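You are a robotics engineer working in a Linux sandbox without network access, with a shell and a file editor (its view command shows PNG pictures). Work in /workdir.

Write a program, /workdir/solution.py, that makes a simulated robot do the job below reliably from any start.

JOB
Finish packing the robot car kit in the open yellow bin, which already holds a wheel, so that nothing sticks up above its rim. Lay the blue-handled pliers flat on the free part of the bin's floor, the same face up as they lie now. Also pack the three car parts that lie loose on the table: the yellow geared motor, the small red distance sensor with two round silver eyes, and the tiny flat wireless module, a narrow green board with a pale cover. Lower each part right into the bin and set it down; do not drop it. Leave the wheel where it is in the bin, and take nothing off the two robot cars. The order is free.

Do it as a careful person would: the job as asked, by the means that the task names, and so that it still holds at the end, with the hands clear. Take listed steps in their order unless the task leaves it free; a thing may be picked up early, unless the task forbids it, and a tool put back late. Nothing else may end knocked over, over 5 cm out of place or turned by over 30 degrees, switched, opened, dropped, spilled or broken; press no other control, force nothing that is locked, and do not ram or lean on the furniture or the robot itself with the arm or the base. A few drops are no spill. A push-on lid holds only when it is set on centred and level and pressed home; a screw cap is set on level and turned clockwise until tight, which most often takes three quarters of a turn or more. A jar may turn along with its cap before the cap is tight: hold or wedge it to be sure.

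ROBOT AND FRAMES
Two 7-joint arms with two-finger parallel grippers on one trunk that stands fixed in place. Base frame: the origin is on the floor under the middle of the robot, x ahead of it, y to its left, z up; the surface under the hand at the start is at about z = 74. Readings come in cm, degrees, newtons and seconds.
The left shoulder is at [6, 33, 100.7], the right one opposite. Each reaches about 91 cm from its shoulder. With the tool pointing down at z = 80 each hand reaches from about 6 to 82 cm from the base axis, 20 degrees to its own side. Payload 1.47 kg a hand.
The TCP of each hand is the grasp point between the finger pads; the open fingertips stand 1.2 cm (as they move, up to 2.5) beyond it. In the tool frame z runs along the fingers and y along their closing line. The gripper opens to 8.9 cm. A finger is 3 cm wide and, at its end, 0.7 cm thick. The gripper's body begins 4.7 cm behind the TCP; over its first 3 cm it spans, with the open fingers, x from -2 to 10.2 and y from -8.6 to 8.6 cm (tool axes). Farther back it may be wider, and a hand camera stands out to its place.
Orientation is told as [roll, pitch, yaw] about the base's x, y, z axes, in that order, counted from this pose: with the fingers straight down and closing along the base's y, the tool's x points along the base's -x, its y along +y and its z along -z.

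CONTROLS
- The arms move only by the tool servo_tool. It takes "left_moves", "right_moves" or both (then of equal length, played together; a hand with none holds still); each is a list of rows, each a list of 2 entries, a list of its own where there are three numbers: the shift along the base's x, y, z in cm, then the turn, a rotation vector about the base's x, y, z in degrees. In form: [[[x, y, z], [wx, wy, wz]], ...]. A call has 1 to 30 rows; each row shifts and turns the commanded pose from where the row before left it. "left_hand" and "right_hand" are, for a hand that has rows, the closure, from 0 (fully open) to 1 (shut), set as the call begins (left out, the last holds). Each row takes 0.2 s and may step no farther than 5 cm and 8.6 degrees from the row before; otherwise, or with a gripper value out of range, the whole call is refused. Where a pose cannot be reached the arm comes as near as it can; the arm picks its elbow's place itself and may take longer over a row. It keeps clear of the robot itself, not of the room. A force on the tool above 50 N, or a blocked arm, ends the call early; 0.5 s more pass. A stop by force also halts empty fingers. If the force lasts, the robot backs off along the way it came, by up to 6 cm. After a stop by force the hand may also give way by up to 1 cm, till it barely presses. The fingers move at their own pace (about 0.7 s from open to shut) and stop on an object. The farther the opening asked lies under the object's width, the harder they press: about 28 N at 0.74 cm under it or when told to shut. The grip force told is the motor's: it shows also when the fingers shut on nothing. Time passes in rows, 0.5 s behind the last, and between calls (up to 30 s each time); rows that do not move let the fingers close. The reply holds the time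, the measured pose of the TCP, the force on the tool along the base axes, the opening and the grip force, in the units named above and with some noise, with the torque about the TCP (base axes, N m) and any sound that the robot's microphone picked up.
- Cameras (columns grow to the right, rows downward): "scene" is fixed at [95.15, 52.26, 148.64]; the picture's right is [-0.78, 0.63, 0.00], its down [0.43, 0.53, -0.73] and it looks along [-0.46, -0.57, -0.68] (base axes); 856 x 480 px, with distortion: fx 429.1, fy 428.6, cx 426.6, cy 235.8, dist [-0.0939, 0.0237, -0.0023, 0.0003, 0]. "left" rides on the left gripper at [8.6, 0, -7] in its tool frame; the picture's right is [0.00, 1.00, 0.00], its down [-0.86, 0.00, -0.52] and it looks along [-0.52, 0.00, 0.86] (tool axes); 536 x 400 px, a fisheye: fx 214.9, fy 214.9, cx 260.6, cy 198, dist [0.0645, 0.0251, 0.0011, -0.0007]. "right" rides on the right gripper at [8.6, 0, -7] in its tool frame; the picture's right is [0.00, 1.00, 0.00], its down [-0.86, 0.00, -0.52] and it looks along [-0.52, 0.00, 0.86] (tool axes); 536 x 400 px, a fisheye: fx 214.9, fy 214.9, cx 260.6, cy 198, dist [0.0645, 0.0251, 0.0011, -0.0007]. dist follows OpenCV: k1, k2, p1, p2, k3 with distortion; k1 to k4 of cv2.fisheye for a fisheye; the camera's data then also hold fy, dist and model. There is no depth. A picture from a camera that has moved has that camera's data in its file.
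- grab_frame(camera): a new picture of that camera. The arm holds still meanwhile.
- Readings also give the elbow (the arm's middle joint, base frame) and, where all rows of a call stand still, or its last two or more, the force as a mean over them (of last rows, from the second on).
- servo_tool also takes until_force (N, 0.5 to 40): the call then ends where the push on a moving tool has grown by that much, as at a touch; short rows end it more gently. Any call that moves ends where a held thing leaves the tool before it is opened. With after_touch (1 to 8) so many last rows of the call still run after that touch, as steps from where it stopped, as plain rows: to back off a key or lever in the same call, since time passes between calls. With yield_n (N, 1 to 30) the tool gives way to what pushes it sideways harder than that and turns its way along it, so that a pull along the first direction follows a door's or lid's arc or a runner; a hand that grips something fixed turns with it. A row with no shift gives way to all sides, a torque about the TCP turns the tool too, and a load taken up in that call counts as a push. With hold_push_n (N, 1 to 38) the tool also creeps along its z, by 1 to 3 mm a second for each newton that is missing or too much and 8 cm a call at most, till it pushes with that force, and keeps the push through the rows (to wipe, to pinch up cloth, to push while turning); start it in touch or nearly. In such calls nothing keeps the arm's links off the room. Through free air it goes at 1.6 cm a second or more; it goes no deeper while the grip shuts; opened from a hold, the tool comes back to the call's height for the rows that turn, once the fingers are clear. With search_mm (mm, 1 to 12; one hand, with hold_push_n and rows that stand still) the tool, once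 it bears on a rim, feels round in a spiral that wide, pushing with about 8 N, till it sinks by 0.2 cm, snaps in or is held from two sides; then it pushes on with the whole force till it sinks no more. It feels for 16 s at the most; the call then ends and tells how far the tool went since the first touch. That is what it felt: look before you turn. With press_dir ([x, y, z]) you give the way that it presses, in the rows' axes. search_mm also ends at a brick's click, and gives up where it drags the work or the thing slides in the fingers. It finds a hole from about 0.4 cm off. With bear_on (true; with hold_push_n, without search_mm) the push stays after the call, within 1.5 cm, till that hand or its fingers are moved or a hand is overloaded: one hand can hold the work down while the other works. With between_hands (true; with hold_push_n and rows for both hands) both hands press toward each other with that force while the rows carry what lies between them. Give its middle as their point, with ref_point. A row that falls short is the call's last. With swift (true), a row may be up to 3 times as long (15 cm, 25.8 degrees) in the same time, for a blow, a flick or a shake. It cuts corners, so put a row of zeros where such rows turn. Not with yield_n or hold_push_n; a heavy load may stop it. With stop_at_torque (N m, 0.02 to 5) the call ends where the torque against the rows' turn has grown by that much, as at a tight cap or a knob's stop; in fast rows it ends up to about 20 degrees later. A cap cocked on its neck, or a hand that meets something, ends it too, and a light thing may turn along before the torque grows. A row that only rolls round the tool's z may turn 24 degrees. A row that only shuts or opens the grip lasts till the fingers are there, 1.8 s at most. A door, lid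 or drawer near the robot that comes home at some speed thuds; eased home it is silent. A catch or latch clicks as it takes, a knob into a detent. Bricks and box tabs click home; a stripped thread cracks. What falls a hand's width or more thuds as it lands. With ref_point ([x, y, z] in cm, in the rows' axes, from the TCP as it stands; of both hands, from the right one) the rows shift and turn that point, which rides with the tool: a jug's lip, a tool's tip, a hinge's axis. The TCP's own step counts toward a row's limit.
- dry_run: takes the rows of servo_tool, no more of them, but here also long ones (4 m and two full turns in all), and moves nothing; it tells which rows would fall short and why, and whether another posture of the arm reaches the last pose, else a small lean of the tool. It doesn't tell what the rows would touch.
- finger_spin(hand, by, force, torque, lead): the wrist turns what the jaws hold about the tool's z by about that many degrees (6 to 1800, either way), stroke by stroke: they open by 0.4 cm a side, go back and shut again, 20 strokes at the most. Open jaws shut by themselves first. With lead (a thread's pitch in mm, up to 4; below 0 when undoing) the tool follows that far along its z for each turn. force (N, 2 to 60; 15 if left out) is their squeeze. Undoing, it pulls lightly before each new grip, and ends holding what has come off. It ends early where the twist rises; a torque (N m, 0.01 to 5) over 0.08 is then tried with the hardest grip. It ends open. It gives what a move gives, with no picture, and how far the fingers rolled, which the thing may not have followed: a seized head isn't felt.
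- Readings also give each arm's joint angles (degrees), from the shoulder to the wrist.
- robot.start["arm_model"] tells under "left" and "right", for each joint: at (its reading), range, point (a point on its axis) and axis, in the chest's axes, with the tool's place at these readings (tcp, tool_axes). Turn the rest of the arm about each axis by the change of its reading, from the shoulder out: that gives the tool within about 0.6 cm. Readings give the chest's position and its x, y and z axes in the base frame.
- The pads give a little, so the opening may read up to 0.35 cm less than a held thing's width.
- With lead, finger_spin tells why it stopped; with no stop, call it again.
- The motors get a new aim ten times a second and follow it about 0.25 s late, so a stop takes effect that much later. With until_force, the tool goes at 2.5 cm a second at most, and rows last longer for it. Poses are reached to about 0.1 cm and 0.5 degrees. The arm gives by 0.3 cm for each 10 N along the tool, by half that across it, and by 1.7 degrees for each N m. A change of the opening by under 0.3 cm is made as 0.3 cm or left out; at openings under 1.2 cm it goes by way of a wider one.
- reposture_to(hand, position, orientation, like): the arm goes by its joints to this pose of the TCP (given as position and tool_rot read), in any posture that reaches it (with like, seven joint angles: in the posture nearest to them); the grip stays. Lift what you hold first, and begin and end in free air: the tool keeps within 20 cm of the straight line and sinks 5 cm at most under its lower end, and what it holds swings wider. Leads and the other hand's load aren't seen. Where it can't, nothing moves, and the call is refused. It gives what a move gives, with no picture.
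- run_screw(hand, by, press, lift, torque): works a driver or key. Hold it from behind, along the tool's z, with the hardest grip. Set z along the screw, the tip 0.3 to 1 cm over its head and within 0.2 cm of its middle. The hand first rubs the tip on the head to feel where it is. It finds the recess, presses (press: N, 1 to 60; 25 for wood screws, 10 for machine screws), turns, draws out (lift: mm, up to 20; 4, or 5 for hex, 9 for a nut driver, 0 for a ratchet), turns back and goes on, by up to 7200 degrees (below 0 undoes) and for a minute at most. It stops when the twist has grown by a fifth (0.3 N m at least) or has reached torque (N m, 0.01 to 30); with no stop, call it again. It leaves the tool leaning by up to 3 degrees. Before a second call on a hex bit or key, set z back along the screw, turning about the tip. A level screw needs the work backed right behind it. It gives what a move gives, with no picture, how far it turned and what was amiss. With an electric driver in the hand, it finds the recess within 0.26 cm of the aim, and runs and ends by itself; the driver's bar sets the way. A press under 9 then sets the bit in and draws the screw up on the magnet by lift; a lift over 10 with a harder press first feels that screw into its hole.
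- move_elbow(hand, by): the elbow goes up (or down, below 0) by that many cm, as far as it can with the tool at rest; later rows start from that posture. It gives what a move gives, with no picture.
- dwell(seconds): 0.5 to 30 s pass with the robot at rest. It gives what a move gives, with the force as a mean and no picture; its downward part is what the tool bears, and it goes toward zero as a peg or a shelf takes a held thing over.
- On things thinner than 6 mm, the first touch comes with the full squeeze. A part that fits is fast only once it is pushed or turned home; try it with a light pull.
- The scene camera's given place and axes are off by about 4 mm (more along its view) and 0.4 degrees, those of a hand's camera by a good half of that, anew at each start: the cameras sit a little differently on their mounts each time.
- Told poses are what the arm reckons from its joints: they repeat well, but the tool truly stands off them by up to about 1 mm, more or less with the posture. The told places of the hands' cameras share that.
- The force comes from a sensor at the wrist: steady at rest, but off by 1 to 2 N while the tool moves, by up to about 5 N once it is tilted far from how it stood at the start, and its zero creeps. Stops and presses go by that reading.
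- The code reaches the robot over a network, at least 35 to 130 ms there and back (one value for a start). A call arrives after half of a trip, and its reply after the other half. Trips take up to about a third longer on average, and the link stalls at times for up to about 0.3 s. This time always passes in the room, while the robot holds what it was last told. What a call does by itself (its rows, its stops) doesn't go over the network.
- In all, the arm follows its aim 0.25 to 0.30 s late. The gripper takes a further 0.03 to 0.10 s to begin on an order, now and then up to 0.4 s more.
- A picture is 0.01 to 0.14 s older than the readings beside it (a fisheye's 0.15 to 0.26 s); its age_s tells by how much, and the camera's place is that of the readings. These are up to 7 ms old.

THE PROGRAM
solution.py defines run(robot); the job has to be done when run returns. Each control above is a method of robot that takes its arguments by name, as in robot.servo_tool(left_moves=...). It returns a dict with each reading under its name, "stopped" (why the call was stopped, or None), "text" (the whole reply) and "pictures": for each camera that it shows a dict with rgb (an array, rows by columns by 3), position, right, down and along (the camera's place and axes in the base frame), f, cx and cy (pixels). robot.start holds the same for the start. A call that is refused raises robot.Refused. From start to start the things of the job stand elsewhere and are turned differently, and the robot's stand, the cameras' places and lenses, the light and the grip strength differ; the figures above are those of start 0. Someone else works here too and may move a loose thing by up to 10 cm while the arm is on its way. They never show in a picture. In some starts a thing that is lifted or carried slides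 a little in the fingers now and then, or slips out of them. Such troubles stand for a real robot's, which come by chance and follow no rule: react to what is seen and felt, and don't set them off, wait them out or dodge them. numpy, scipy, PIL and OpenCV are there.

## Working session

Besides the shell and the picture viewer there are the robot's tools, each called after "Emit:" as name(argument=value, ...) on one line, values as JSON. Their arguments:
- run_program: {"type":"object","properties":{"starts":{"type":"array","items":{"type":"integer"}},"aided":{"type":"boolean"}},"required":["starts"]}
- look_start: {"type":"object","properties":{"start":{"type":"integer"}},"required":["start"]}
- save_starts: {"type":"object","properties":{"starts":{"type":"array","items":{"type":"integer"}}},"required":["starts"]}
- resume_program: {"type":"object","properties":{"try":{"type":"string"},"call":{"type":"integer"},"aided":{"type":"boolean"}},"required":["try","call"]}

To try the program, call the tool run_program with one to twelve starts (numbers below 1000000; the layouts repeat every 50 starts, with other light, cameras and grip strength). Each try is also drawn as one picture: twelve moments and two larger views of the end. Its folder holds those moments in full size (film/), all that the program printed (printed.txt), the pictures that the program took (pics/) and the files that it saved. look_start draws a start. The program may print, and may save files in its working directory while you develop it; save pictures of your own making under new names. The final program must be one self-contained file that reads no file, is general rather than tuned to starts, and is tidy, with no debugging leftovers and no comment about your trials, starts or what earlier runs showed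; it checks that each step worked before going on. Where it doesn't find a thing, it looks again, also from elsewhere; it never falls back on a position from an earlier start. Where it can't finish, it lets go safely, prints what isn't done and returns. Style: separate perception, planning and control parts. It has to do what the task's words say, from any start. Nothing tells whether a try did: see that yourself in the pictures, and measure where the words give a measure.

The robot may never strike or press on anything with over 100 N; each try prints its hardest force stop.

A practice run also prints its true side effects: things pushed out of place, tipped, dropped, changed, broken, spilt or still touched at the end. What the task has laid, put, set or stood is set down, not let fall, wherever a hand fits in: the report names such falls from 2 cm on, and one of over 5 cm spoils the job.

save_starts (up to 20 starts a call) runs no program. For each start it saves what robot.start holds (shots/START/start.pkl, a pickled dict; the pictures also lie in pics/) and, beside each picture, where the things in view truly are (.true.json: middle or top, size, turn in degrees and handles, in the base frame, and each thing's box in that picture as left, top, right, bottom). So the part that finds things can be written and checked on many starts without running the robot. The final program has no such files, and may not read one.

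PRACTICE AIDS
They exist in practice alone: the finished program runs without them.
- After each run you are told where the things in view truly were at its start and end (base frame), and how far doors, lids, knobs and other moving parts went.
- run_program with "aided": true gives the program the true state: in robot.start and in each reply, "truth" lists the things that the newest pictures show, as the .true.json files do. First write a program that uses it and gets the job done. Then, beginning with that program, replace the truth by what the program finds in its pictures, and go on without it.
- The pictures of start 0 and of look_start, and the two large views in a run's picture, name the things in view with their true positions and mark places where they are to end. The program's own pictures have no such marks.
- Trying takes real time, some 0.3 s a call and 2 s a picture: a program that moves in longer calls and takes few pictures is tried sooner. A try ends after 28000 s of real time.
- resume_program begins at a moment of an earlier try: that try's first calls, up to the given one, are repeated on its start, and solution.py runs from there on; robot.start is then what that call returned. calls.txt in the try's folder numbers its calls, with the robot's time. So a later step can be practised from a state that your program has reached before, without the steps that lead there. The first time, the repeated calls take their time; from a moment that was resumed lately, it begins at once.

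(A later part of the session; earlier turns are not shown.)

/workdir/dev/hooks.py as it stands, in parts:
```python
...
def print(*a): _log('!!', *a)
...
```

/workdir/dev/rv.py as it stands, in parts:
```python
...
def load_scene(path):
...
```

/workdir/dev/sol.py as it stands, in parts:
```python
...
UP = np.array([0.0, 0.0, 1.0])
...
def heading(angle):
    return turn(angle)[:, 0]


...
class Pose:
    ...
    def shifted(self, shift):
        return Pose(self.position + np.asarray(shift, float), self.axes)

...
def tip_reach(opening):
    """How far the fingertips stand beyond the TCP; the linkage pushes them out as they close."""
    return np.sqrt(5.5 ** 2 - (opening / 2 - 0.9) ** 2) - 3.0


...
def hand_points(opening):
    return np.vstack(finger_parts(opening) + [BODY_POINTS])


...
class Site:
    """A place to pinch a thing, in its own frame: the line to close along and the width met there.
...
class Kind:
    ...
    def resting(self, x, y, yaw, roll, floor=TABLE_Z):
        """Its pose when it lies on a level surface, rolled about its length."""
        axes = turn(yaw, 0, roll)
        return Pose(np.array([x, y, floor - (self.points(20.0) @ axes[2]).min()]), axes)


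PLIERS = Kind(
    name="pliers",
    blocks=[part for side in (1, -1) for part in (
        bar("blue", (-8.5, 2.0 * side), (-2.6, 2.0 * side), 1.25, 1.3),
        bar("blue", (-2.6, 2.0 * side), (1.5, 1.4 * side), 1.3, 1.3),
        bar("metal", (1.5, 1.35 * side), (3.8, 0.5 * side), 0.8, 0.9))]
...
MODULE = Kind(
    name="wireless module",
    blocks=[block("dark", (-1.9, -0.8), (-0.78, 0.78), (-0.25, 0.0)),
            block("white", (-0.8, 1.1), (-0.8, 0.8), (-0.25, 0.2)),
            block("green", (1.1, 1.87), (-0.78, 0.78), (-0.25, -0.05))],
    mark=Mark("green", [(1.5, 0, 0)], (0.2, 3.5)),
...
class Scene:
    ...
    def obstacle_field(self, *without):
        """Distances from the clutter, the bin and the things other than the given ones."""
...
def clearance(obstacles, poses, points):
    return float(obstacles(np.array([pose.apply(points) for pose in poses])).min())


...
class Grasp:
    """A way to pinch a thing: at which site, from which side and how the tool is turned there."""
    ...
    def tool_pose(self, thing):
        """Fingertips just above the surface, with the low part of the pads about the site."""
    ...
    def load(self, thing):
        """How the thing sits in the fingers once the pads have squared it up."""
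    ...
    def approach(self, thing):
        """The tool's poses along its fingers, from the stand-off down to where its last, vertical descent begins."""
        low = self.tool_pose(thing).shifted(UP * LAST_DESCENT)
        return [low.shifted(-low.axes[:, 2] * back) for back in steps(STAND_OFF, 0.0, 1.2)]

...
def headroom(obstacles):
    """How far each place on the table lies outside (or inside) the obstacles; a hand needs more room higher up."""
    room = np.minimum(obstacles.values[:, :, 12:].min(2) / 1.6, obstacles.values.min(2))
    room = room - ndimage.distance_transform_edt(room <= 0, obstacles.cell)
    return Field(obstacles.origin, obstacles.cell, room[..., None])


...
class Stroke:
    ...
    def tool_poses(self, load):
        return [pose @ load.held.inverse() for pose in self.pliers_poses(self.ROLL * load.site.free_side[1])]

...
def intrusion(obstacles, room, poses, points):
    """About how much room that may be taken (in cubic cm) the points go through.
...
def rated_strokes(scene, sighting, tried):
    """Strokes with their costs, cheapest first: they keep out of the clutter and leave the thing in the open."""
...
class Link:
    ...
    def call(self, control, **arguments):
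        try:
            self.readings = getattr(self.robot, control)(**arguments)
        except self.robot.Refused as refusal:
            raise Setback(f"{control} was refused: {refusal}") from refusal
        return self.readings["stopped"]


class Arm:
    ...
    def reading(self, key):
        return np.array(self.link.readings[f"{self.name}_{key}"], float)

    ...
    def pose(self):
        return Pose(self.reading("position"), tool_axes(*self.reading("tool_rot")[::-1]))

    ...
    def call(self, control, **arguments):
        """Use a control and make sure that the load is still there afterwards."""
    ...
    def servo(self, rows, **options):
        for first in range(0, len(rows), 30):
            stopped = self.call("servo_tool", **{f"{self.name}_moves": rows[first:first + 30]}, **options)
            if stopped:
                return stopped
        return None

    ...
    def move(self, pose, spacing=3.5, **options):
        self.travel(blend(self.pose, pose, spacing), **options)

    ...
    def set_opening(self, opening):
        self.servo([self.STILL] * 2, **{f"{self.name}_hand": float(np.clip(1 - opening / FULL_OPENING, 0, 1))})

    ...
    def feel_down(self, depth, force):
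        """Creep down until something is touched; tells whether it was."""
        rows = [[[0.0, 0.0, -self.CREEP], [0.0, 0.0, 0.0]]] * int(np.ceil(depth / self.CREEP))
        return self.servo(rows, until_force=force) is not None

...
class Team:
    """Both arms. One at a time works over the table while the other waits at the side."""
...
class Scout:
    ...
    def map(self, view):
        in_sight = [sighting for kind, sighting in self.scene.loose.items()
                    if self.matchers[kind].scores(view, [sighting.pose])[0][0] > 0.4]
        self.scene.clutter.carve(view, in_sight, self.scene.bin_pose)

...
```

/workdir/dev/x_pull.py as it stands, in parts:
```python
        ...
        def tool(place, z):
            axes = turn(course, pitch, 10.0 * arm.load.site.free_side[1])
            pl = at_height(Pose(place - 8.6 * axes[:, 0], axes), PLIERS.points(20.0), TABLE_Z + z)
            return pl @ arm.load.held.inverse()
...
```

```bash
cd /workdir/dev; cat > t_hold.py <<'E'
from rv import *
sc,K,tools,joints,loads=load_scene('051_start4487/scene264.gz')
m=sc.loose[MODULE]; ob=sc.obstacle_field(MODULE,PLIERS); H=headroom(ob)
S=rated_strokes(sc,m,[])
pl=PLIERS.resting(60,10,-25,0)
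seen=set()
for c,s in S:
    key=(type(s).__name__,s.course,getattr(s,'pitch',0))
    if key in seen: continue
    seen.add(key)
    if len(seen)>5: break
    print('%.1f'%c,type(s).__name__,[v for v in vars(s).values() if isinstance(v,(int,float))])
    for side in (1,-1):
      for u in (-3.2,-4.4,-5.5,-6.5):
        site=Site((u,2.0*side,0),(0,1,0),1.44,0,(0,-side,0)); row=''
        for flip,tilt in ((-1,-30),(-1,-20),(-1,-10),(1,10),(1,20),(1,30),(1,40),(1,48),(1,55),(1,61)):
            g=Grasp(PLIERS,site,flip,0,tilt,0,0.55); ld=g.load(pl); T=s.tool_poses(ld); h=hand_points(1.4)
            row+=' %d:%4.1f/%2.0f'%(tilt,clearance(ob,T,h),intrusion(ob,H,T,h))
        print('   side %2d u %.1f'%(side,u),row)
E
python3 t_hold.py
```

```text
61.4 Pull [-25, 18, 13, 18, 6]
   side  1 u -3.2  -30: 0.0/409 -20: 0.0/488 -10: 0.0/694 10: 0.0/1009 20: 0.0/676 30: 0.0/479 40: 0.0/343 48: 0.0/265 55: 0.0/226 61: 0.0/209
   side  1 u -4.4  -30: 0.0/270 -20: 0.0/332 -10: 0.0/464 10: 0.0/672 20: 0.0/439 30: 0.0/314 40: 0.0/226 48: 0.0/169 55: 0.0/150 61: 0.0/131
   side  1 u -5.5  -30: 0.0/174 -20: 0.0/221 -10: 0.0/333 10: 0.0/495 20: 0.0/298 30: 0.0/213 40: 0.0/133 48: 0.0/103 55: 0.0/82 61: 0.0/73
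   side  1 u -6.5  -30: 0.0/103 -20: 0.0/152 -10: 0.0/240 10: 0.0/357 20: 0.0/204 30: 0.0/130 40: 0.0/74 48: 0.0/59 55: 0.0/45 61: 0.0/31
   side -1 u -3.2  -30: 0.0/254 -20: 0.0/477 -10: 0.0/953 10: 0.0/1407 20: 0.0/896 30: 0.0/575 40: 0.0/296 48: 0.0/177 55: 0.0/134 61: 0.0/115
   side -1 u -4.4  -30: 0.0/97 -20: 0.0/191 -10: 0.0/505 10: 0.0/958 20: 0.0/552 30: 0.0/318 40: 0.0/133 48: 0.0/67 55: 0.0/44 61: 0.0/45
   side -1 u -5.5  -30: 0.0/29 -20: 0.0/73 -10: 0.0/233 10: 0.0/665 20: 0.0/370 30: 0.0/158 40: 0.0/50 48: 0.0/16 55: 0.0/14 61: 0.0/15
   side -1 u -6.5  -30: 0.0/ 7 -20: 0.0/22 -10: 0.0/105 10: 0.0/475 20: 0.0/243 30: 0.0/76 40: 0.0/ 9 48: 0.0/ 4 55: 0.0/ 2 61: 0.0/ 2
66.9 Pull [-20, 18, 13, 16, 6]
   side  1 u -3.2  -30: 0.0/267 -20: 0.0/400 -10: 0.0/626 10: 0.0/902 20: 0.0/543 30: 0.0/328 40: 0.0/193 48: 0.0/112 55: 0.0/89 61: 0.0/82
   side  1 u -4.4  -30: 0.0/137 -20: 0.0/250 -10: 0.0/387 10: 0.0/582 20: 0.0/324 30: 0.0/191 40: 0.0/99 48: 0.0/57 55: 0.0/41 61: 0.0/35
   side  1 u -5.5  -30: 0.0/69 -20: 0.0/131 -10: 0.0/255 10: 0.0/401 20: 0.0/199 30: 0.0/103 40: 0.0/46 48: 0.0/22 55: 0.0/15 61: 0.0/13
   side  1 u -6.5  -30: 0.0/27 -20: 0.0/70 -10: 0.0/146 10: 0.0/263 20: 0.0/114 30: 0.0/44 40: 0.0/17 48: 0.0/ 7 55: 0.1/ 4 61: 0.1/ 2
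   side -1 u -3.2  -30: 0.0/333 -20: 0.0/566 -10: 0.0/1080 10: 0.0/1534 20: 0.0/1004 30: 0.0/663 40: 0.0/356 48: 0.0/227 55: 0.0/174 61: 0.0/163
   side -1 u -4.4  -30: 0.0/133 -20: 0.0/254 -10: 0.0/580 10: 0.0/1011 20: 0.0/629 30: 0.0/366 40: 0.0/167 48: 0.0/95 55: 0.0/71 61: 0.0/71
   side -1 u -5.5  -30: 0.0/45 -20: 0.0/93 -10: 0.0/269 10: 0.0/686 20: 0.0/396 30: 0.0/182 40: 0.0/77 48: 0.0/32 55: 0.0/32 61: 0.0/36
   side -1 u -6.5  -30: 0.0/12 -20: 0.0/30 -10: 0.0/119 10: 0.0/491 20: 0.0/263 30: 0.0/91 40: 0.0/20 48: 0.0/15 55: 0.0/13 61: 0.0/13
68.0 Pull [-25, 18, 18, 15, 6]
   side  1 u -3.2  -30: 0.0/356 -20: 0.0/462 -10: 0.0/731 10: 0.0/1059 20: 0.0/681 30: 0.0/444 40: 0.0/300 48: 0.0/219 55: 0.0/170 61: 0.0/141
   side  1 u -4.4  -30: 0.0/215 -20: 0.0/314 -10: 0.0/483 10: 0.0/748 20: 0.0/430 30: 0.0/263 40: 0.0/172 48: 0.0/107 55: 0.0/98 61: 0.0/84
   side  1 u -5.5  -30: 0.0/124 -20: 0.0/190 -10: 0.0/307 10: 0.0/511 20: 0.0/263 30: 0.0/156 40: 0.0/87 48: 0.0/54 55: 0.0/39 61: 0.0/39
   side  1 u -6.5  -30: 0.0/63 -20: 0.0/109 -10: 0.0/207 10: 0.0/339 20: 0.0/161 30: 0.0/84 40: 0.0/42 48: 0.0/13 55: 0.0/11 61: 0.0/10
   side -1 u -3.2  -30: 0.0/364 -20: 0.0/637 -10: 0.0/1219 10: 0.0/1676 20: 0.0/1075 30: 0.0/722 40: 0.0/397 48: 0.0/257 55: 0.0/181 61: 0.0/152
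   side -1 u -4.4  -30: 0.0/161 -20: 0.0/290 -10: 0.0/694 10: 0.0/1193 20: 0.0/709 30: 0.0/425 40: 0.0/202 48: 0.0/100 55: 0.0/67 61: 0.0/63
   side -1 u -5.5  -30: 0.0/56 -20: 0.0/120 -10: 0.0/362 10: 0.0/830 20: 0.0/478 30: 0.0/246 40: 0.0/85 48: 0.0/34 55: 0.0/28 61: 0.0/29
   side -1 u -6.5  -30: 0.0/20 -20: 0.0/42 -10: 0.0/184 10: 0.0/590 20: 0.0/324 30: 0.0/134 40: 0.0/35 48: 0.0/14 55: 0.0/11 61: 0.0/ 8
74.7 Pull [-20, 18, 18, 15, 6]
   side  1 u -3.2  -30: 0.0/272 -20: 0.0/410 -10: 0.0/696 10: 0.0/1000 20: 0.0/586 30: 0.0/356 40: 0.0/205 48: 0.0/124 55: 0.0/82 61: 0.0/63
   side  1 u -4.4  -30: 0.0/132 -20: 0.0/233 -10: 0.0/450 10: 0.0/691 20: 0.0/368 30: 0.0/190 40: 0.0/87 48: 0.0/36 55: 0.0/20 61: 0.0/14
   side  1 u -5.5  -30: 0.0/56 -20: 0.0/119 -10: 0.0/266 10: 0.0/463 20: 0.0/213 30: 0.0/98 40: 0.0/30 48: 0.0/ 7 55: 0.0/ 6 61: 0.0/ 3
   side  1 u -6.5  -30: 0.0/22 -20: 0.0/54 -10: 0.0/162 10: 0.0/297 20: 0.0/123 30: 0.0/43 40: 0.0/11 48: 0.0/ 6 55: 0.0/ 2 61: 0.2/ 1
   side -1 u -3.2  -30: 0.0/419 -20: 0.0/723 -10: 0.0/1314 10: 0.0/1794 20: 0.0/1189 30: 0.0/784 40: 0.0/465 48: 0.0/300 55: 0.0/212 61: 0.0/197
   side -1 u -4.4  -30: 0.0/188 -20: 0.0/345 -10: 0.0/779 10: 0.0/1273 20: 0.0/767 30: 0.0/472 40: 0.0/237 48: 0.0/127 55: 0.0/97 61: 0.0/95
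   side -1 u -5.5  -30: 0.0/68 -20: 0.0/145 -10: 0.0/405 10: 0.0/877 20: 0.0/497 30: 0.0/256 40: 0.0/105 48: 0.0/51 55: 0.0/46 61: 0.0/48
   side -1 u -6.5  -30: 0.0/29 -20: 0.0/59 -10: 0.0/187 10: 0.0/613 20: 0.0/355 30: 0.0/147 40: 0.0/47 48: 0.0/27 55: 0.0/25 61: 0.0/22
100.4 Sweep [-10, 15, 1, 6.2, 40, 13, 12]
   side  1 u -3.2  -30: 0.0/462 -20: 0.0/906 -10: 0.0/1502 10: 0.0/2126 20: 0.0/1461 30: 0.0/970 40: 0.0/535 48: 0.0/307 55: 0.0/185 61: 0.0/136
   side  1 u -4.4  -30: 0.0/149 -20: 0.0/425 -10: 0.0/962 10: 0.0/1563 20: 0.0/999 30: 0.0/547 40: 0.0/262 48: 0.0/118 55: 0.0/47 61: 0.0/34
   side  1 u -5.5  -30: 0.0/31 -20: 0.0/181 -10: 0.0/562 10: 0.0/1144 20: 0.0/624 30: 0.0/359 40: 0.0/147 48: 0.0/31 55: 0.0/ 7 61: 0.0/ 8
   side  1 u -6.5  -30: 0.0/ 7 -20: 0.0/70 -10: 0.0/313 10: 0.0/806 20: 0.0/487 30: 0.0/235 40: 0.0/70 48: 0.2/ 1 55: 0.3/ 0 61: 0.3/ 0
   side -1 u -3.2  -30: 0.0/203 -20: 0.0/434 -10: 0.0/975 10: 0.0/1522 20: 0.0/987 30: 0.0/640 40: 0.0/308 48: 0.0/161 55: 0.0/117 61: 0.0/97
   side -1 u -4.4  -30: 0.0/76 -20: 0.0/133 -10: 0.0/457 10: 0.0/1017 20: 0.0/669 30: 0.0/339 40: 0.0/123 48: 0.0/47 55: 0.0/31 61: 0.0/29
   side -1 u -5.5  -30: 0.1/ 2 -20: 0.0/39 -10: 0.0/181 10: 0.0/738 20: 0.0/408 30: 0.0/179 40: 0.0/25 48: 0.0/ 3 55: 0.0/ 4 61: 0.0/ 4
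   side -1 u -6.5  -30: 1.0/ 0 -20: 0.0/ 6 -10: 0.0/69 10: 0.0/526 20: 0.0/290 30: 0.0/90 40: 0.0/ 7 48: 0.8/ 0 55: 0.7/ 0 61: 0.7/ 0
```

```bash
cd /workdir; awk '$2>462 && $2<483' runs/051_start137/calls.txt; echo; awk '$2>377 && $2<398' runs/051_start237/calls.txt; cat > solution.py <<'E'
import numpy as np
def run(robot):
    r=robot.start
    h='left' if r['left_position'][2]<r['right_position'][2] else 'right'
    def pic(tag):
        r=robot.dwell(seconds=0.5); s=robot.grab_frame(camera=h)
        print(tag,r[h+'_position'],r[h+'_grip_width'],r[h+'_grip_force'],r[h+'_force'],r[h+'_ft_torque'],[(t['centre'],t['yaw'],t['tilt']) for t in s['truth'] if t['name']=='pliers'])
    def go(rows): robot.servo_tool(**{h+'_moves':[[list(map(float,x)),[0,0,0]] for x in rows]})
    pic('pinched')
    go([[0,0,0.1]]*15); pic('1.5')
    robot.dwell(seconds=15); pic('wait')
    for k in range(8): go([[-0.35,0,0]]*2)
    pic('steps')
    for k in range(8): go([[0.35,0,0]]*2)
    pic('steps')
    go([[0,0,0.35]]*5); pic('up')
    robot.dwell(seconds=15); pic('wait')
E
```

```text
213 463.3 s servo_tool
214 466.7 s servo_tool
215 469.7 s servo_tool
216 470.5 s servo_tool
217 471.7 s servo_tool
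218 474.0 s servo_tool
219 478.7 s servo_tool
220 479.8 s dwell
221 479.8 s grab_frame
222 480.7 s servo_tool

191 378.4 s servo_tool
192 381.9 s servo_tool
193 384.7 s servo_tool
194 385.5 s servo_tool
195 386.7 s servo_tool
196 388.8 s servo_tool
197 395.6 s servo_tool
198 396.6 s dwell
199 396.7 s grab_frame
200 397.1 s grab_frame
```

Emit:
resume_program(try="051_start237", call=195, aided=true)

```text
start 237: the program ran to its end; ended at 448 s after 34 calls; force stops 0; side effects: pliers/arm is still touched; pliers doesn't lie flat; picture: runs/052_start237/film.png
truly, at the start (base frame, cm): pliers middle [55.9, 9.6, 74.8], turned -85.0 degrees; parts bin top [31.0, -5.0, 74.4], turned 0.0 degrees; wireless module middle [84.8, 4.0, 74.3], turned 28.0 degrees; parts bin middle [31.0, -5.0, 80.2], turned 0.0 degrees; geared motor middle [45.8, -22.5, 75.1], turned -58.0 degrees; distance sensor middle [64.9, -23.4, 74.9], turned 157.0 degrees; spare wheel middle [34.4, 0.5, 75.6], turned -90.0 degrees; empty tape core middle [48.5, -30.5, 74.9], turned -90.0 degrees; marker pen middle [48.0, 11.0, 74.9], turned -70.0 degrees; insulating tape middle [54.0, -24.0, 74.9], turned -90.0 degrees
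truly, at the end (base frame, cm): pliers middle [54.0, 9.0, 75.7], turned -60.0 degrees; parts bin top [31.0, -5.0, 74.4], turned 0.0 degrees; wireless module middle [84.8, 4.0, 74.3], turned 28.0 degrees; parts bin middle [31.0, -5.0, 80.2], turned 0.0 degrees; geared motor middle [45.8, -22.5, 75.1], turned -58.0 degrees; distance sensor middle [64.9, -23.4, 74.9], turned 157.0 degrees; computer power plug middle [70.1, 16.2, 74.4], turned -54.0 degrees; marker pen middle [44.6, 10.0, 74.9], turned -60.0 degrees; jumper wire middle [74.6, 21.1, 77.4]; upload button middle [75.2, 13.1, 75.1], slid to -0.0 (shut 0.0, open 0.1); cross screwdriver middle [47.5, 28.0, 75.5], turned -78.0 degrees; indicator light middle [74.0, 24.3, 76.0], turned -54.0 degrees; jumper wire middle [75.2, 22.3, 78.1]; single-board computer middle [75.1, 15.7, 75.0], turned -54.0 degrees; jumper wire middle [77.1, 17.7, 81.0]; jumper wire middle [78.6, 19.5, 80.2]
truly, parts that move: tester plunger slides from 0 (shut) to 8 (open) mm: -0 at the start, -0 to -0 on the way, -0 at the end; kitchen scale tare button slides from 0 (shut) to 2 (open) mm: -0 at the start, -0 to -0 on the way, -0 at the end; test wheel turns from 0 (shut) to 360 (open) degrees: -0 at the start, -0 to -0 on the way, -0 at the end; caster fork turns from 0 (shut) to 360 (open) degrees: -0.3 at the start, -0.3 to -0.3 on the way, -0.3 at the end; caster wheel turns from 0 (shut) to 360 (open) degrees: 2.8 at the start, 2.8 to 2.8 on the way, 2.8 at the end; drive wheel turns from 0 (shut) to 360 (open) degrees: -0 at the start, -0 to -0 on the way, -0 at the end; upload button slides from 0 (shut) to 1 (open) mm: -0 at the start, -0 to -0 on the way, -0 at the end
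pinched [58.32, 16.01, 76.89] 1.4 21.5 [-1.8, 1.9, 0.4] [-0.05, -0.23, 0.24] [([55.9, 9.6, 74.8], -85.0, 1)]
1.5 [58.29, 15.94, 78.41] 1.4 21.9 [-2.0, 1.5, -2.0] [-0.03, -0.23, 0.19] [([55.9, 9.6, 75.9], -85.0, 3)]
wait [58.29, 15.94, 78.41] 1.4 21.5 [-1.9, 1.2, -1.9] [0.01, -0.22, 0.2] [([55.9, 9.6, 75.6], -85.0, 5)]
steps [52.69, 16.0, 78.39] 1.4 22.0 [-1.9, 1.1, -1.0] [-0.08, -0.22, 0.2] [([48.6, 8.8, 75.2], -60.0, 7)]
steps [58.28, 15.99, 78.39] 1.36 21.6 [-2.1, 1.6, -1.3] [-0.06, -0.21, 0.14] [([53.9, 8.8, 75.0], -61.0, 9)]
up [58.22, 15.96, 80.15] 1.36 21.9 [-2.0, 1.3, -1.7] [-0.02, -0.24, 0.21] [([54.0, 9.0, 75.7], -60.0, 16)]
wait [58.23, 15.96, 80.17] 1.36 21.7 [-2.0, 1.2, -1.2] [-0.09, -0.24, 0.21] [([54.0, 9.0, 75.7], -60.0, 16)]
```

Emit:
resume_program(try="051_start137", call=217, aided=true)

```text
start 137: the program ran to its end; ended at 532 s after 34 calls; force stops 0; side effects: pliers is still touched; picture: runs/053_start137/film.png
truly, at the start (base frame, cm): pliers middle [55.9, 9.6, 74.8], turned -85.0 degrees; parts bin top [31.0, -5.0, 74.4], turned 0.0 degrees; wireless module middle [84.8, 4.0, 74.3], turned 28.0 degrees; parts bin middle [31.0, -5.0, 80.2], turned 0.0 degrees; geared motor middle [45.8, -22.5, 75.1], turned -58.0 degrees; distance sensor middle [64.9, -23.4, 74.9], turned 157.0 degrees; spare wheel middle [34.4, 0.5, 75.6], turned -90.0 degrees; marker pen middle [48.0, 11.0, 74.9], turned -70.0 degrees; cross screwdriver middle [47.5, 28.0, 75.5], turned -78.0 degrees; empty tape core middle [48.5, -30.5, 74.9], turned -90.0 degrees; insulating tape middle [54.0, -24.0, 74.9], turned -90.0 degrees; tester plunger middle [52.5, -37.3, 75.9], slid to -0.0 (shut 0.0, open 0.8)
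truly, at the end (base frame, cm): pliers middle [65.6, 7.6, 77.6], turned -23.0 degrees; parts bin top [31.0, -5.0, 74.4], turned 0.0 degrees; wireless module middle [84.8, 4.0, 74.3], turned 28.0 degrees; parts bin middle [31.0, -5.0, 80.2], turned 0.0 degrees; geared motor middle [45.8, -22.5, 75.1], turned -58.0 degrees; distance sensor middle [64.9, -23.4, 74.9], turned 157.0 degrees; marker pen middle [48.0, 11.0, 74.9], turned -70.0 degrees; computer power plug middle [70.1, 16.2, 74.4], turned -54.0 degrees; upload button middle [75.2, 13.1, 75.1], slid to -0.0 (shut 0.0, open 0.1); single-board computer middle [75.1, 15.7, 75.0], turned -54.0 degrees; jumper wire middle [74.6, 21.1, 77.4]; jumper wire middle [77.1, 17.7, 81.0]; jumper wire middle [79.1, 14.8, 80.0]; jumper wire middle [75.2, 22.3, 78.1]; flat data plug middle [80.0, 12.3, 75.4], turned 36.0 degrees; indicator light middle [74.0, 24.3, 76.0], turned -54.0 degrees
truly, parts that move: tester plunger slides from 0 (shut) to 8 (open) mm: -0 at the start, -0 to -0 on the way, -0 at the end; kitchen scale tare button slides from 0 (shut) to 2 (open) mm: -0 at the start, -0 to -0 on the way, -0 at the end; test wheel turns from 0 (shut) to 360 (open) degrees: -0 at the start, -0 to -0 on the way, -0 at the end; drive wheel turns from 0 (shut) to 360 (open) degrees: -0 at the start, -0 to -0 on the way, -0 at the end; upload button slides from 0 (shut) to 1 (open) mm: -0 at the start, -0 to -0 on the way, -0 at the end
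pinched [59.38, 8.71, 76.98] 1.39 27.1 [0.5, -0.4, 0.3] [0.07, 0.07, 0.04] [([65.5, 7.6, 74.8], -23.0, 1)]
1.5 [59.43, 8.72, 78.45] 1.39 27.0 [0.5, -0.6, -1.9] [0.05, 0.19, 0.04] [([65.5, 7.5, 76.2], -23.0, 1)]
wait [59.43, 8.72, 78.45] 1.39 26.6 [0.6, -0.7, -1.8] [0.06, 0.2, 0.04] [([65.5, 7.5, 76.1], -23.0, 0)]
steps [53.82, 8.75, 78.47] 1.39 26.9 [0.5, -0.4, -1.8] [0.04, 0.2, 0.02] [([59.9, 7.6, 76.1], -23.0, 1)]
steps [59.38, 8.75, 78.48] 1.39 27.2 [0.6, -0.5, -1.8] [0.05, 0.2, 0.04] [([65.5, 7.6, 76.0], -23.0, 2)]
up [59.45, 8.78, 80.17] 1.39 27.3 [0.6, -0.4, -2.1] [0.03, 0.18, 0.02] [([65.6, 7.6, 77.7], -23.0, 2)]
wait [59.45, 8.78, 80.17] 1.39 27.2 [0.6, -0.5, -2.1] [0.04, 0.18, 0.03] [([65.6, 7.6, 77.6], -23.0, 3)]
```

```bash
cd /workdir; awk '$2>365 && $2<383' runs/051_start237/calls.txt; cp dev/sol.py solution.py; cat >> solution.py <<'E'

class _Cam:
    def __init__(s,*a): pass
Camera=_Cam
def run(robot):
    st=dict(robot.start); st['pictures']={'left':None,'right':None}; st['arm_model']=ARM
    for k,v in CH.items(): st.setdefault(k,v)
    robot.start=st
    team=Team(robot); arm=team.arms['left']
    def true():
        robot.dwell(seconds=0.5); s=robot.grab_frame(camera='left')
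        return [t for t in s['truth'] if t['name']=='pliers'][0]
    for u,tilt,rise in ((-5.5,48,0.0),(-5.5,61,0.1),(-5.5,61,0.0),(-5.5,55,0.0),(-6.5,61,0.0),(-3.2,30,0.1),(-5.5,48,0.1)):
        t=true(); p=np.array(t['centre'])+0.78*heading(t['yaw']+90)
        thing=PLIERS.resting(p[0],p[1],t['yaw'],0)
        site=Site((u,2.0 if u<-4 else 1.92,0),(0 if u<-4 else 0.1,1,0),1.44,0,(0,-1,0)); g=Grasp(PLIERS,site,1,0,tilt,0,0.55)
        ap=g.approach(thing); tool=g.tool_pose(thing)
        arm.move(ap[0].shifted(UP*2)); arm.set_opening(g.opening); arm.move(ap[0]); arm.move(ap[-1],0.5,until_force=5.0)
        arm.feel_down(1.6,2.5); z0=arm.pose.position[2]
        growth=(tip_reach(1.44)-tip_reach(g.opening))*-tool.axes[2,2]
        arm.servo([[[0,0,rise+max(growth,0.0)],[0,0,0]]]); arm.set_opening(0.0)
        at=arm.pose; arm.call('dwell',seconds=0.5); out='u %.1f tilt %d rise %.2f growth %.2f z %.2f/%.2f/%.2f w %.2f F %s:'%(u,tilt,rise,growth,z0,at.position[2],tool.position[2],arm.opening,arm.reading('force'))
        arm.servo([[[0,0,0.35],[0,0,0]]]*8); out+=' lifted %d'%true()['tilt']
        arm.call('dwell',seconds=15); out+=' waited %d'%true()['tilt']
        arm.servo([[[0,0,-1],[0,0,0]],[[0,0,1],[0,0,0]]]*2); out+=' shaken %d'%true()['tilt']
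        arm.servo([[[0,0,3],[0,0,0]],[[0,0,3],[0,0,0]],[[0,0,-3],[0,0,0]],[[0,0,-3],[0,0,0]]]); out+=' fast %d'%true()['tilt']
        print(out,arm.opening)
        arm.move(at.shifted(UP*0.1),0.3); arm.set_opening(2.3); arm.move(ap[0].shifted(UP*2),1.0)
E
python3 - <<'E'
import pickle,glob,gzip
d=pickle.load(gzip.open('/workdir/runs/051_start237/scene199.gz'))
s=d['start']
import json,numpy as np
ch={k:v for k,v in s.items() if k.startswith('chest')}
open('/workdir/solution.py','a').write('\nARM=%r\nCH=%r\n'%(s['arm_model'],ch))
E
tail -c 600 solution.py
```

```text
185 369.3 s servo_tool
186 370.5 s servo_tool
187 373.5 s reposture_to
188 375.3 s servo_tool
189 376.3 s dwell
190 376.4 s grab_frame
191 378.4 s servo_tool
192 381.9 s servo_tool
01, -47.93, 24.21], [2.68, -45.33, 26.89], [28.67, -24.06, 37.15], [28.67, -24.06, 37.15], [34.25, -18.93, 27.44]], 'axis': [[0.0, 0.0, 1.0], [-0.9052, 0.425, 0.0], [-0.2393, -0.5097, 0.8264], [-0.6698, 0.7028, 0.2395], [0.7351, 0.6731, 0.0806], [-0.6754, 0.7375, 0.0011], [-0.0017, -0.0001, -1.0]], 'slides': [False, False, False, False, False, False, False], 'tcp': [34.23, -18.93, 12.46], 'tool_axes': [[-1.0, 0.001, 0.0017], [0.001, 1.0, -0.0001], [-0.0017, -0.0001, -1.0]]}}
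CH={'chest position': [-0.01, -0.03, 100.71], 'chest axes': [[1.0, -0.0002, 0.0], [0.0002, 1.0, 0.0], [0.0, 0.0, 1.0]]}
```

Emit:
resume_program(try="051_start237", call=191, aided=true)

```text
start 237: the program ran to its end; ended at 694 s after 175 calls; force stops 0; side effects: none; picture: runs/054_start237/film.png
truly, at the start (base frame, cm): pliers middle [55.9, 9.6, 74.8], turned -85.0 degrees; parts bin top [31.0, -5.0, 74.4], turned 0.0 degrees; wireless module middle [84.8, 4.0, 74.3], turned 28.0 degrees; parts bin middle [31.0, -5.0, 80.2], turned 0.0 degrees; geared motor middle [45.8, -22.5, 75.1], turned -58.0 degrees; distance sensor middle [64.9, -23.4, 74.9], turned 157.0 degrees; spare wheel middle [34.4, 0.5, 75.6], turned -90.0 degrees; empty tape core middle [48.5, -30.5, 74.9], turned -90.0 degrees; marker pen middle [48.0, 11.0, 74.9], turned -70.0 degrees; insulating tape middle [54.0, -24.0, 74.9], turned -90.0 degrees
truly, at the end (base frame, cm): pliers middle [53.8, 8.6, 74.8], turned -59.0 degrees; parts bin top [31.0, -5.0, 74.4], turned 0.0 degrees; wireless module middle [84.8, 4.0, 74.3], turned 28.0 degrees; parts bin middle [31.0, -5.0, 80.2], turned 0.0 degrees; geared motor middle [45.8, -22.5, 75.1], turned -58.0 degrees; distance sensor middle [64.9, -23.4, 74.9], turned 157.0 degrees; marker pen middle [47.7, 10.8, 74.9], turned -66.0 degrees; cross screwdriver middle [47.5, 28.0, 75.5], turned -78.0 degrees; computer power plug middle [70.1, 16.2, 74.4], turned -54.0 degrees; jumper wire middle [74.6, 21.1, 77.4]; indicator light middle [74.0, 24.3, 76.0], turned -54.0 degrees; jumper wire middle [75.2, 22.3, 78.1]; grey recycling tray middle [52.5, 44.0, 75.1], turned -90.0 degrees; jumper wire middle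 [77.1, 17.7, 81.0]; upload button middle [75.2, 13.1, 75.1], slid to -0.0 (shut 0.0, open 0.1); single-board computer middle [75.1, 15.7, 75.0], turned -54.0 degrees
truly, parts that move: tester plunger slides from 0 (shut) to 8 (open) mm: -0 at the start, -0 to -0 on the way, -0 at the end; kitchen scale tare button slides from 0 (shut) to 2 (open) mm: -0 at the start, -0 to -0 on the way, -0 at the end; test wheel turns from 0 (shut) to 360 (open) degrees: -0 at the start, -0 to -0 on the way, -0 at the end; caster fork turns from 0 (shut) to 360 (open) degrees: -0.3 at the start, -0.3 to -0.3 on the way, -0.3 at the end; caster wheel turns from 0 (shut) to 360 (open) degrees: 2.8 at the start, 2.8 to 2.8 on the way, 2.8 at the end; drive wheel turns from 0 (shut) to 360 (open) degrees: -0 at the start, -0 to -0 on the way, -0 at the end; upload button slides from 0 (shut) to 1 (open) mm: -0 at the start, -0 to -0 on the way, -0 at the end
u -5.5 tilt 48 rise 0.00 growth 0.01 z 76.80/76.81/76.89 w 1.40 F [-1.9  1.5  1. ]: lifted 1 waited 1 shaken 1 fast 1 1.4
u -5.5 tilt 61 rise 0.10 growth 0.00 z 76.53/76.64/76.62 w 1.40 F [-1.8  2.3  0.1]: lifted 1 waited 0 shaken 0 fast 0 1.4
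u -5.5 tilt 61 rise 0.00 growth 0.00 z 76.53/76.54/76.62 w 1.40 F [-1.8  1.8  0.6]: lifted 1 waited 0 shaken 1 fast 1 1.4
u -5.5 tilt 55 rise 0.00 growth 0.01 z 76.67/76.69/76.76 w 1.40 F [-1.6  1.7  0.5]: lifted 1 waited 0 shaken 0 fast 0 1.4
u -6.5 tilt 61 rise 0.00 growth 0.00 z 76.53/76.55/76.62 w 1.36 F [-1.5  2.2  0.7]: lifted 0 waited 2 shaken 2 fast 15 1.36
u -3.2 tilt 30 rise 0.10 growth 0.01 z 76.92/77.02/77.01 w 0.00 F [-1.8  0.9  0.3]: lifted 1 waited 1 shaken 1 fast 1 0.0
u -5.5 tilt 48 rise 0.10 growth 0.01 z 76.81/76.91/76.89 w 0.00 F [-1.9  0.8  0.3]: lifted 1 waited 1 shaken 1 fast 1 0.0
```

```bash
cd /workdir; python3 - <<'E'
s=open('solution.py').read()
i=s.index("    for u,tilt,rise in"); j=s.index("\n",i)
s=s[:i]+"    for u,tilt,rise in ((-3.2,30,0),(-3.2,40,0),(-3.2,48,0),(-5.2,55,0),(-5.8,55,0),(-5.2,48,0),(-5.8,48,0),(-5.5,20,0),(-5.5,30,0),(-5.5,40,0),(-3.2,30,0.1),(-5.5,48,0.05)):"+s[j:]
s=s.replace("site=Site((u,2.0 if u<-4 else 1.92,0),(0 if u<-4 else 0.1,1,0),1.44,0,(0,-1,0))","site=Site((u,-2.0 if u<-4 else -1.92,0),(0 if u<-4 else -0.1,1,0),1.44,0,(0,1,0))")
open('solution.py','w').write(s)
E
```

```text
(no output)
```

Emit:
resume_program(try="051_start237", call=191, aided=true)

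```text
start 237: the program ran to its end; ended at 923 s after 301 calls; force stops 0; side effects: none; picture: runs/055_start237/film.png
truly, at the start (base frame, cm): pliers middle [55.9, 9.6, 74.8], turned -85.0 degrees; parts bin top [31.0, -5.0, 74.4], turned 0.0 degrees; wireless module middle [84.8, 4.0, 74.3], turned 28.0 degrees; parts bin middle [31.0, -5.0, 80.2], turned 0.0 degrees; geared motor middle [45.8, -22.5, 75.1], turned -58.0 degrees; distance sensor middle [64.9, -23.4, 74.9], turned 157.0 degrees; spare wheel middle [34.4, 0.5, 75.6], turned -90.0 degrees; empty tape core middle [48.5, -30.5, 74.9], turned -90.0 degrees; marker pen middle [48.0, 11.0, 74.9], turned -70.0 degrees; insulating tape middle [54.0, -24.0, 74.9], turned -90.0 degrees
truly, at the end (base frame, cm): pliers middle [57.1, 10.4, 74.8], turned -83.0 degrees; parts bin top [31.0, -5.0, 74.4], turned 0.0 degrees; wireless module middle [84.8, 4.0, 74.3], turned 28.0 degrees; parts bin middle [31.0, -5.0, 80.2], turned 0.0 degrees; geared motor middle [45.8, -22.5, 75.1], turned -58.0 degrees; distance sensor middle [64.9, -23.4, 74.9], turned 157.0 degrees; cross screwdriver middle [47.5, 28.0, 75.5], turned -78.0 degrees; marker pen middle [48.0, 11.0, 74.9], turned -70.0 degrees; computer power plug middle [70.1, 16.2, 74.4], turned -54.0 degrees; indicator light middle [74.0, 24.3, 76.0], turned -54.0 degrees; jumper wire middle [74.6, 21.1, 77.4]; jumper wire middle [75.2, 22.3, 78.1]; jumper wire middle [77.1, 17.7, 81.0]; upload button middle [75.2, 13.1, 75.1], slid to -0.0 (shut 0.0, open 0.1); single-board computer middle [75.1, 15.7, 75.0], turned -54.0 degrees; grey recycling tray middle [52.5, 44.0, 75.1], turned -90.0 degrees
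truly, parts that move: upload button slides from 0 (shut) to 1 (open) mm: -0 at the start, -0 to -0 on the way, -0 at the end
u -3.2 tilt 30 rise 0.00 growth 0.01 z 76.95/76.96/77.01 w 1.40 F [-1.4  0.2  0.9]: lifted 1 waited 1 shaken 1 fast 1 1.4
u -3.2 tilt 40 rise 0.00 growth 0.01 z 76.91/76.92/76.98 w 1.40 F [-1.8  1.1  0.6]: lifted 1 waited 1 shaken 1 fast 1 1.4
u -3.2 tilt 48 rise 0.00 growth 0.01 z 76.79/76.80/76.89 w 1.40 F [-1.5  1.3  1. ]: lifted 1 waited 1 shaken 1 fast 1 1.4
u -5.2 tilt 55 rise 0.00 growth 0.01 z 76.67/76.68/76.76 w 1.36 F [-1.9  1.1  0.8]: lifted 1 waited 1 shaken 1 fast 1 1.36
u -5.8 tilt 55 rise 0.00 growth 0.01 z 76.68/76.69/76.76 w 1.40 F [-3.6  0.9  0.8]: lifted 12 waited 12 shaken 12 fast 16 1.36
u -5.2 tilt 48 rise 0.00 growth 0.01 z 76.81/76.83/76.89 w 1.40 F [-2.   1.9  0.6]: lifted 1 waited 1 shaken 2 fast 4 1.4
u -5.8 tilt 48 rise 0.00 growth 0.01 z 76.80/76.81/76.89 w 1.40 F [-1.9  1.5  0.7]: lifted 13 waited 13 shaken 14 fast 17 1.36
u -5.5 tilt 20 rise 0.00 growth 0.01 z 76.89/76.89/76.96 w 1.40 F [-0.7  0.7  0.6]: lifted 4 waited 4 shaken 4 fast 4 1.4
u -5.5 tilt 30 rise 0.00 growth 0.01 z 76.93/76.94/77.01 w 1.40 F [-0.9  0.8  1.4]: lifted 13 waited 13 shaken 15 fast 17 1.36
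u -5.5 tilt 40 rise 0.00 growth 0.01 z 76.90/76.91/76.98 w 1.40 F [-1.7  1.1  0.6]: lifted 3 waited 5 shaken 13 fast 17 1.36
u -3.2 tilt 30 rise 0.10 growth 0.01 z 76.95/77.05/77.01 w 1.40 F [-1.9  0.7  0.3]: lifted 14 waited 15 shaken 14 fast 14 1.36
u -5.5 tilt 48 rise 0.05 growth 0.01 z 76.80/76.93/76.89 w 1.40 F [-2.2  1.2  3.3]: lifted 13 waited 13 shaken 15 fast 17 1.36
```

```bash
cd /workdir && ls && ls runs | tail -10 && wc -l src/*.py && cat build.sh try.sh
```

```text
bak
build.sh
dev
pics
runs
shots
solution.py
src
start0
truth.py
try.sh
051_start137
051_start237
051_start287
051_start31418
051_start4487
051_start76
052_start237
053_start137
054_start237
055_start237
    21 src/a_head.py
   193 src/b_geometry.py
   142 src/bb_things.py
   147 src/c_view.py
   231 src/d_match.py
    95 src/e_bin.py
   185 src/f_space.py
   630 src/g_plan.py
   668 src/h_control.py
  2312 total
#!/bin/bash
cd /workdir; export LC_ALL=C; cat src/[a-z]*_*.py > ${1:-dev/sol.py}
#!/bin/bash
cd /workdir; ./build.sh; cat dev/sol.py dev/hooks.py > solution.py; python3 -c "import solution"
```

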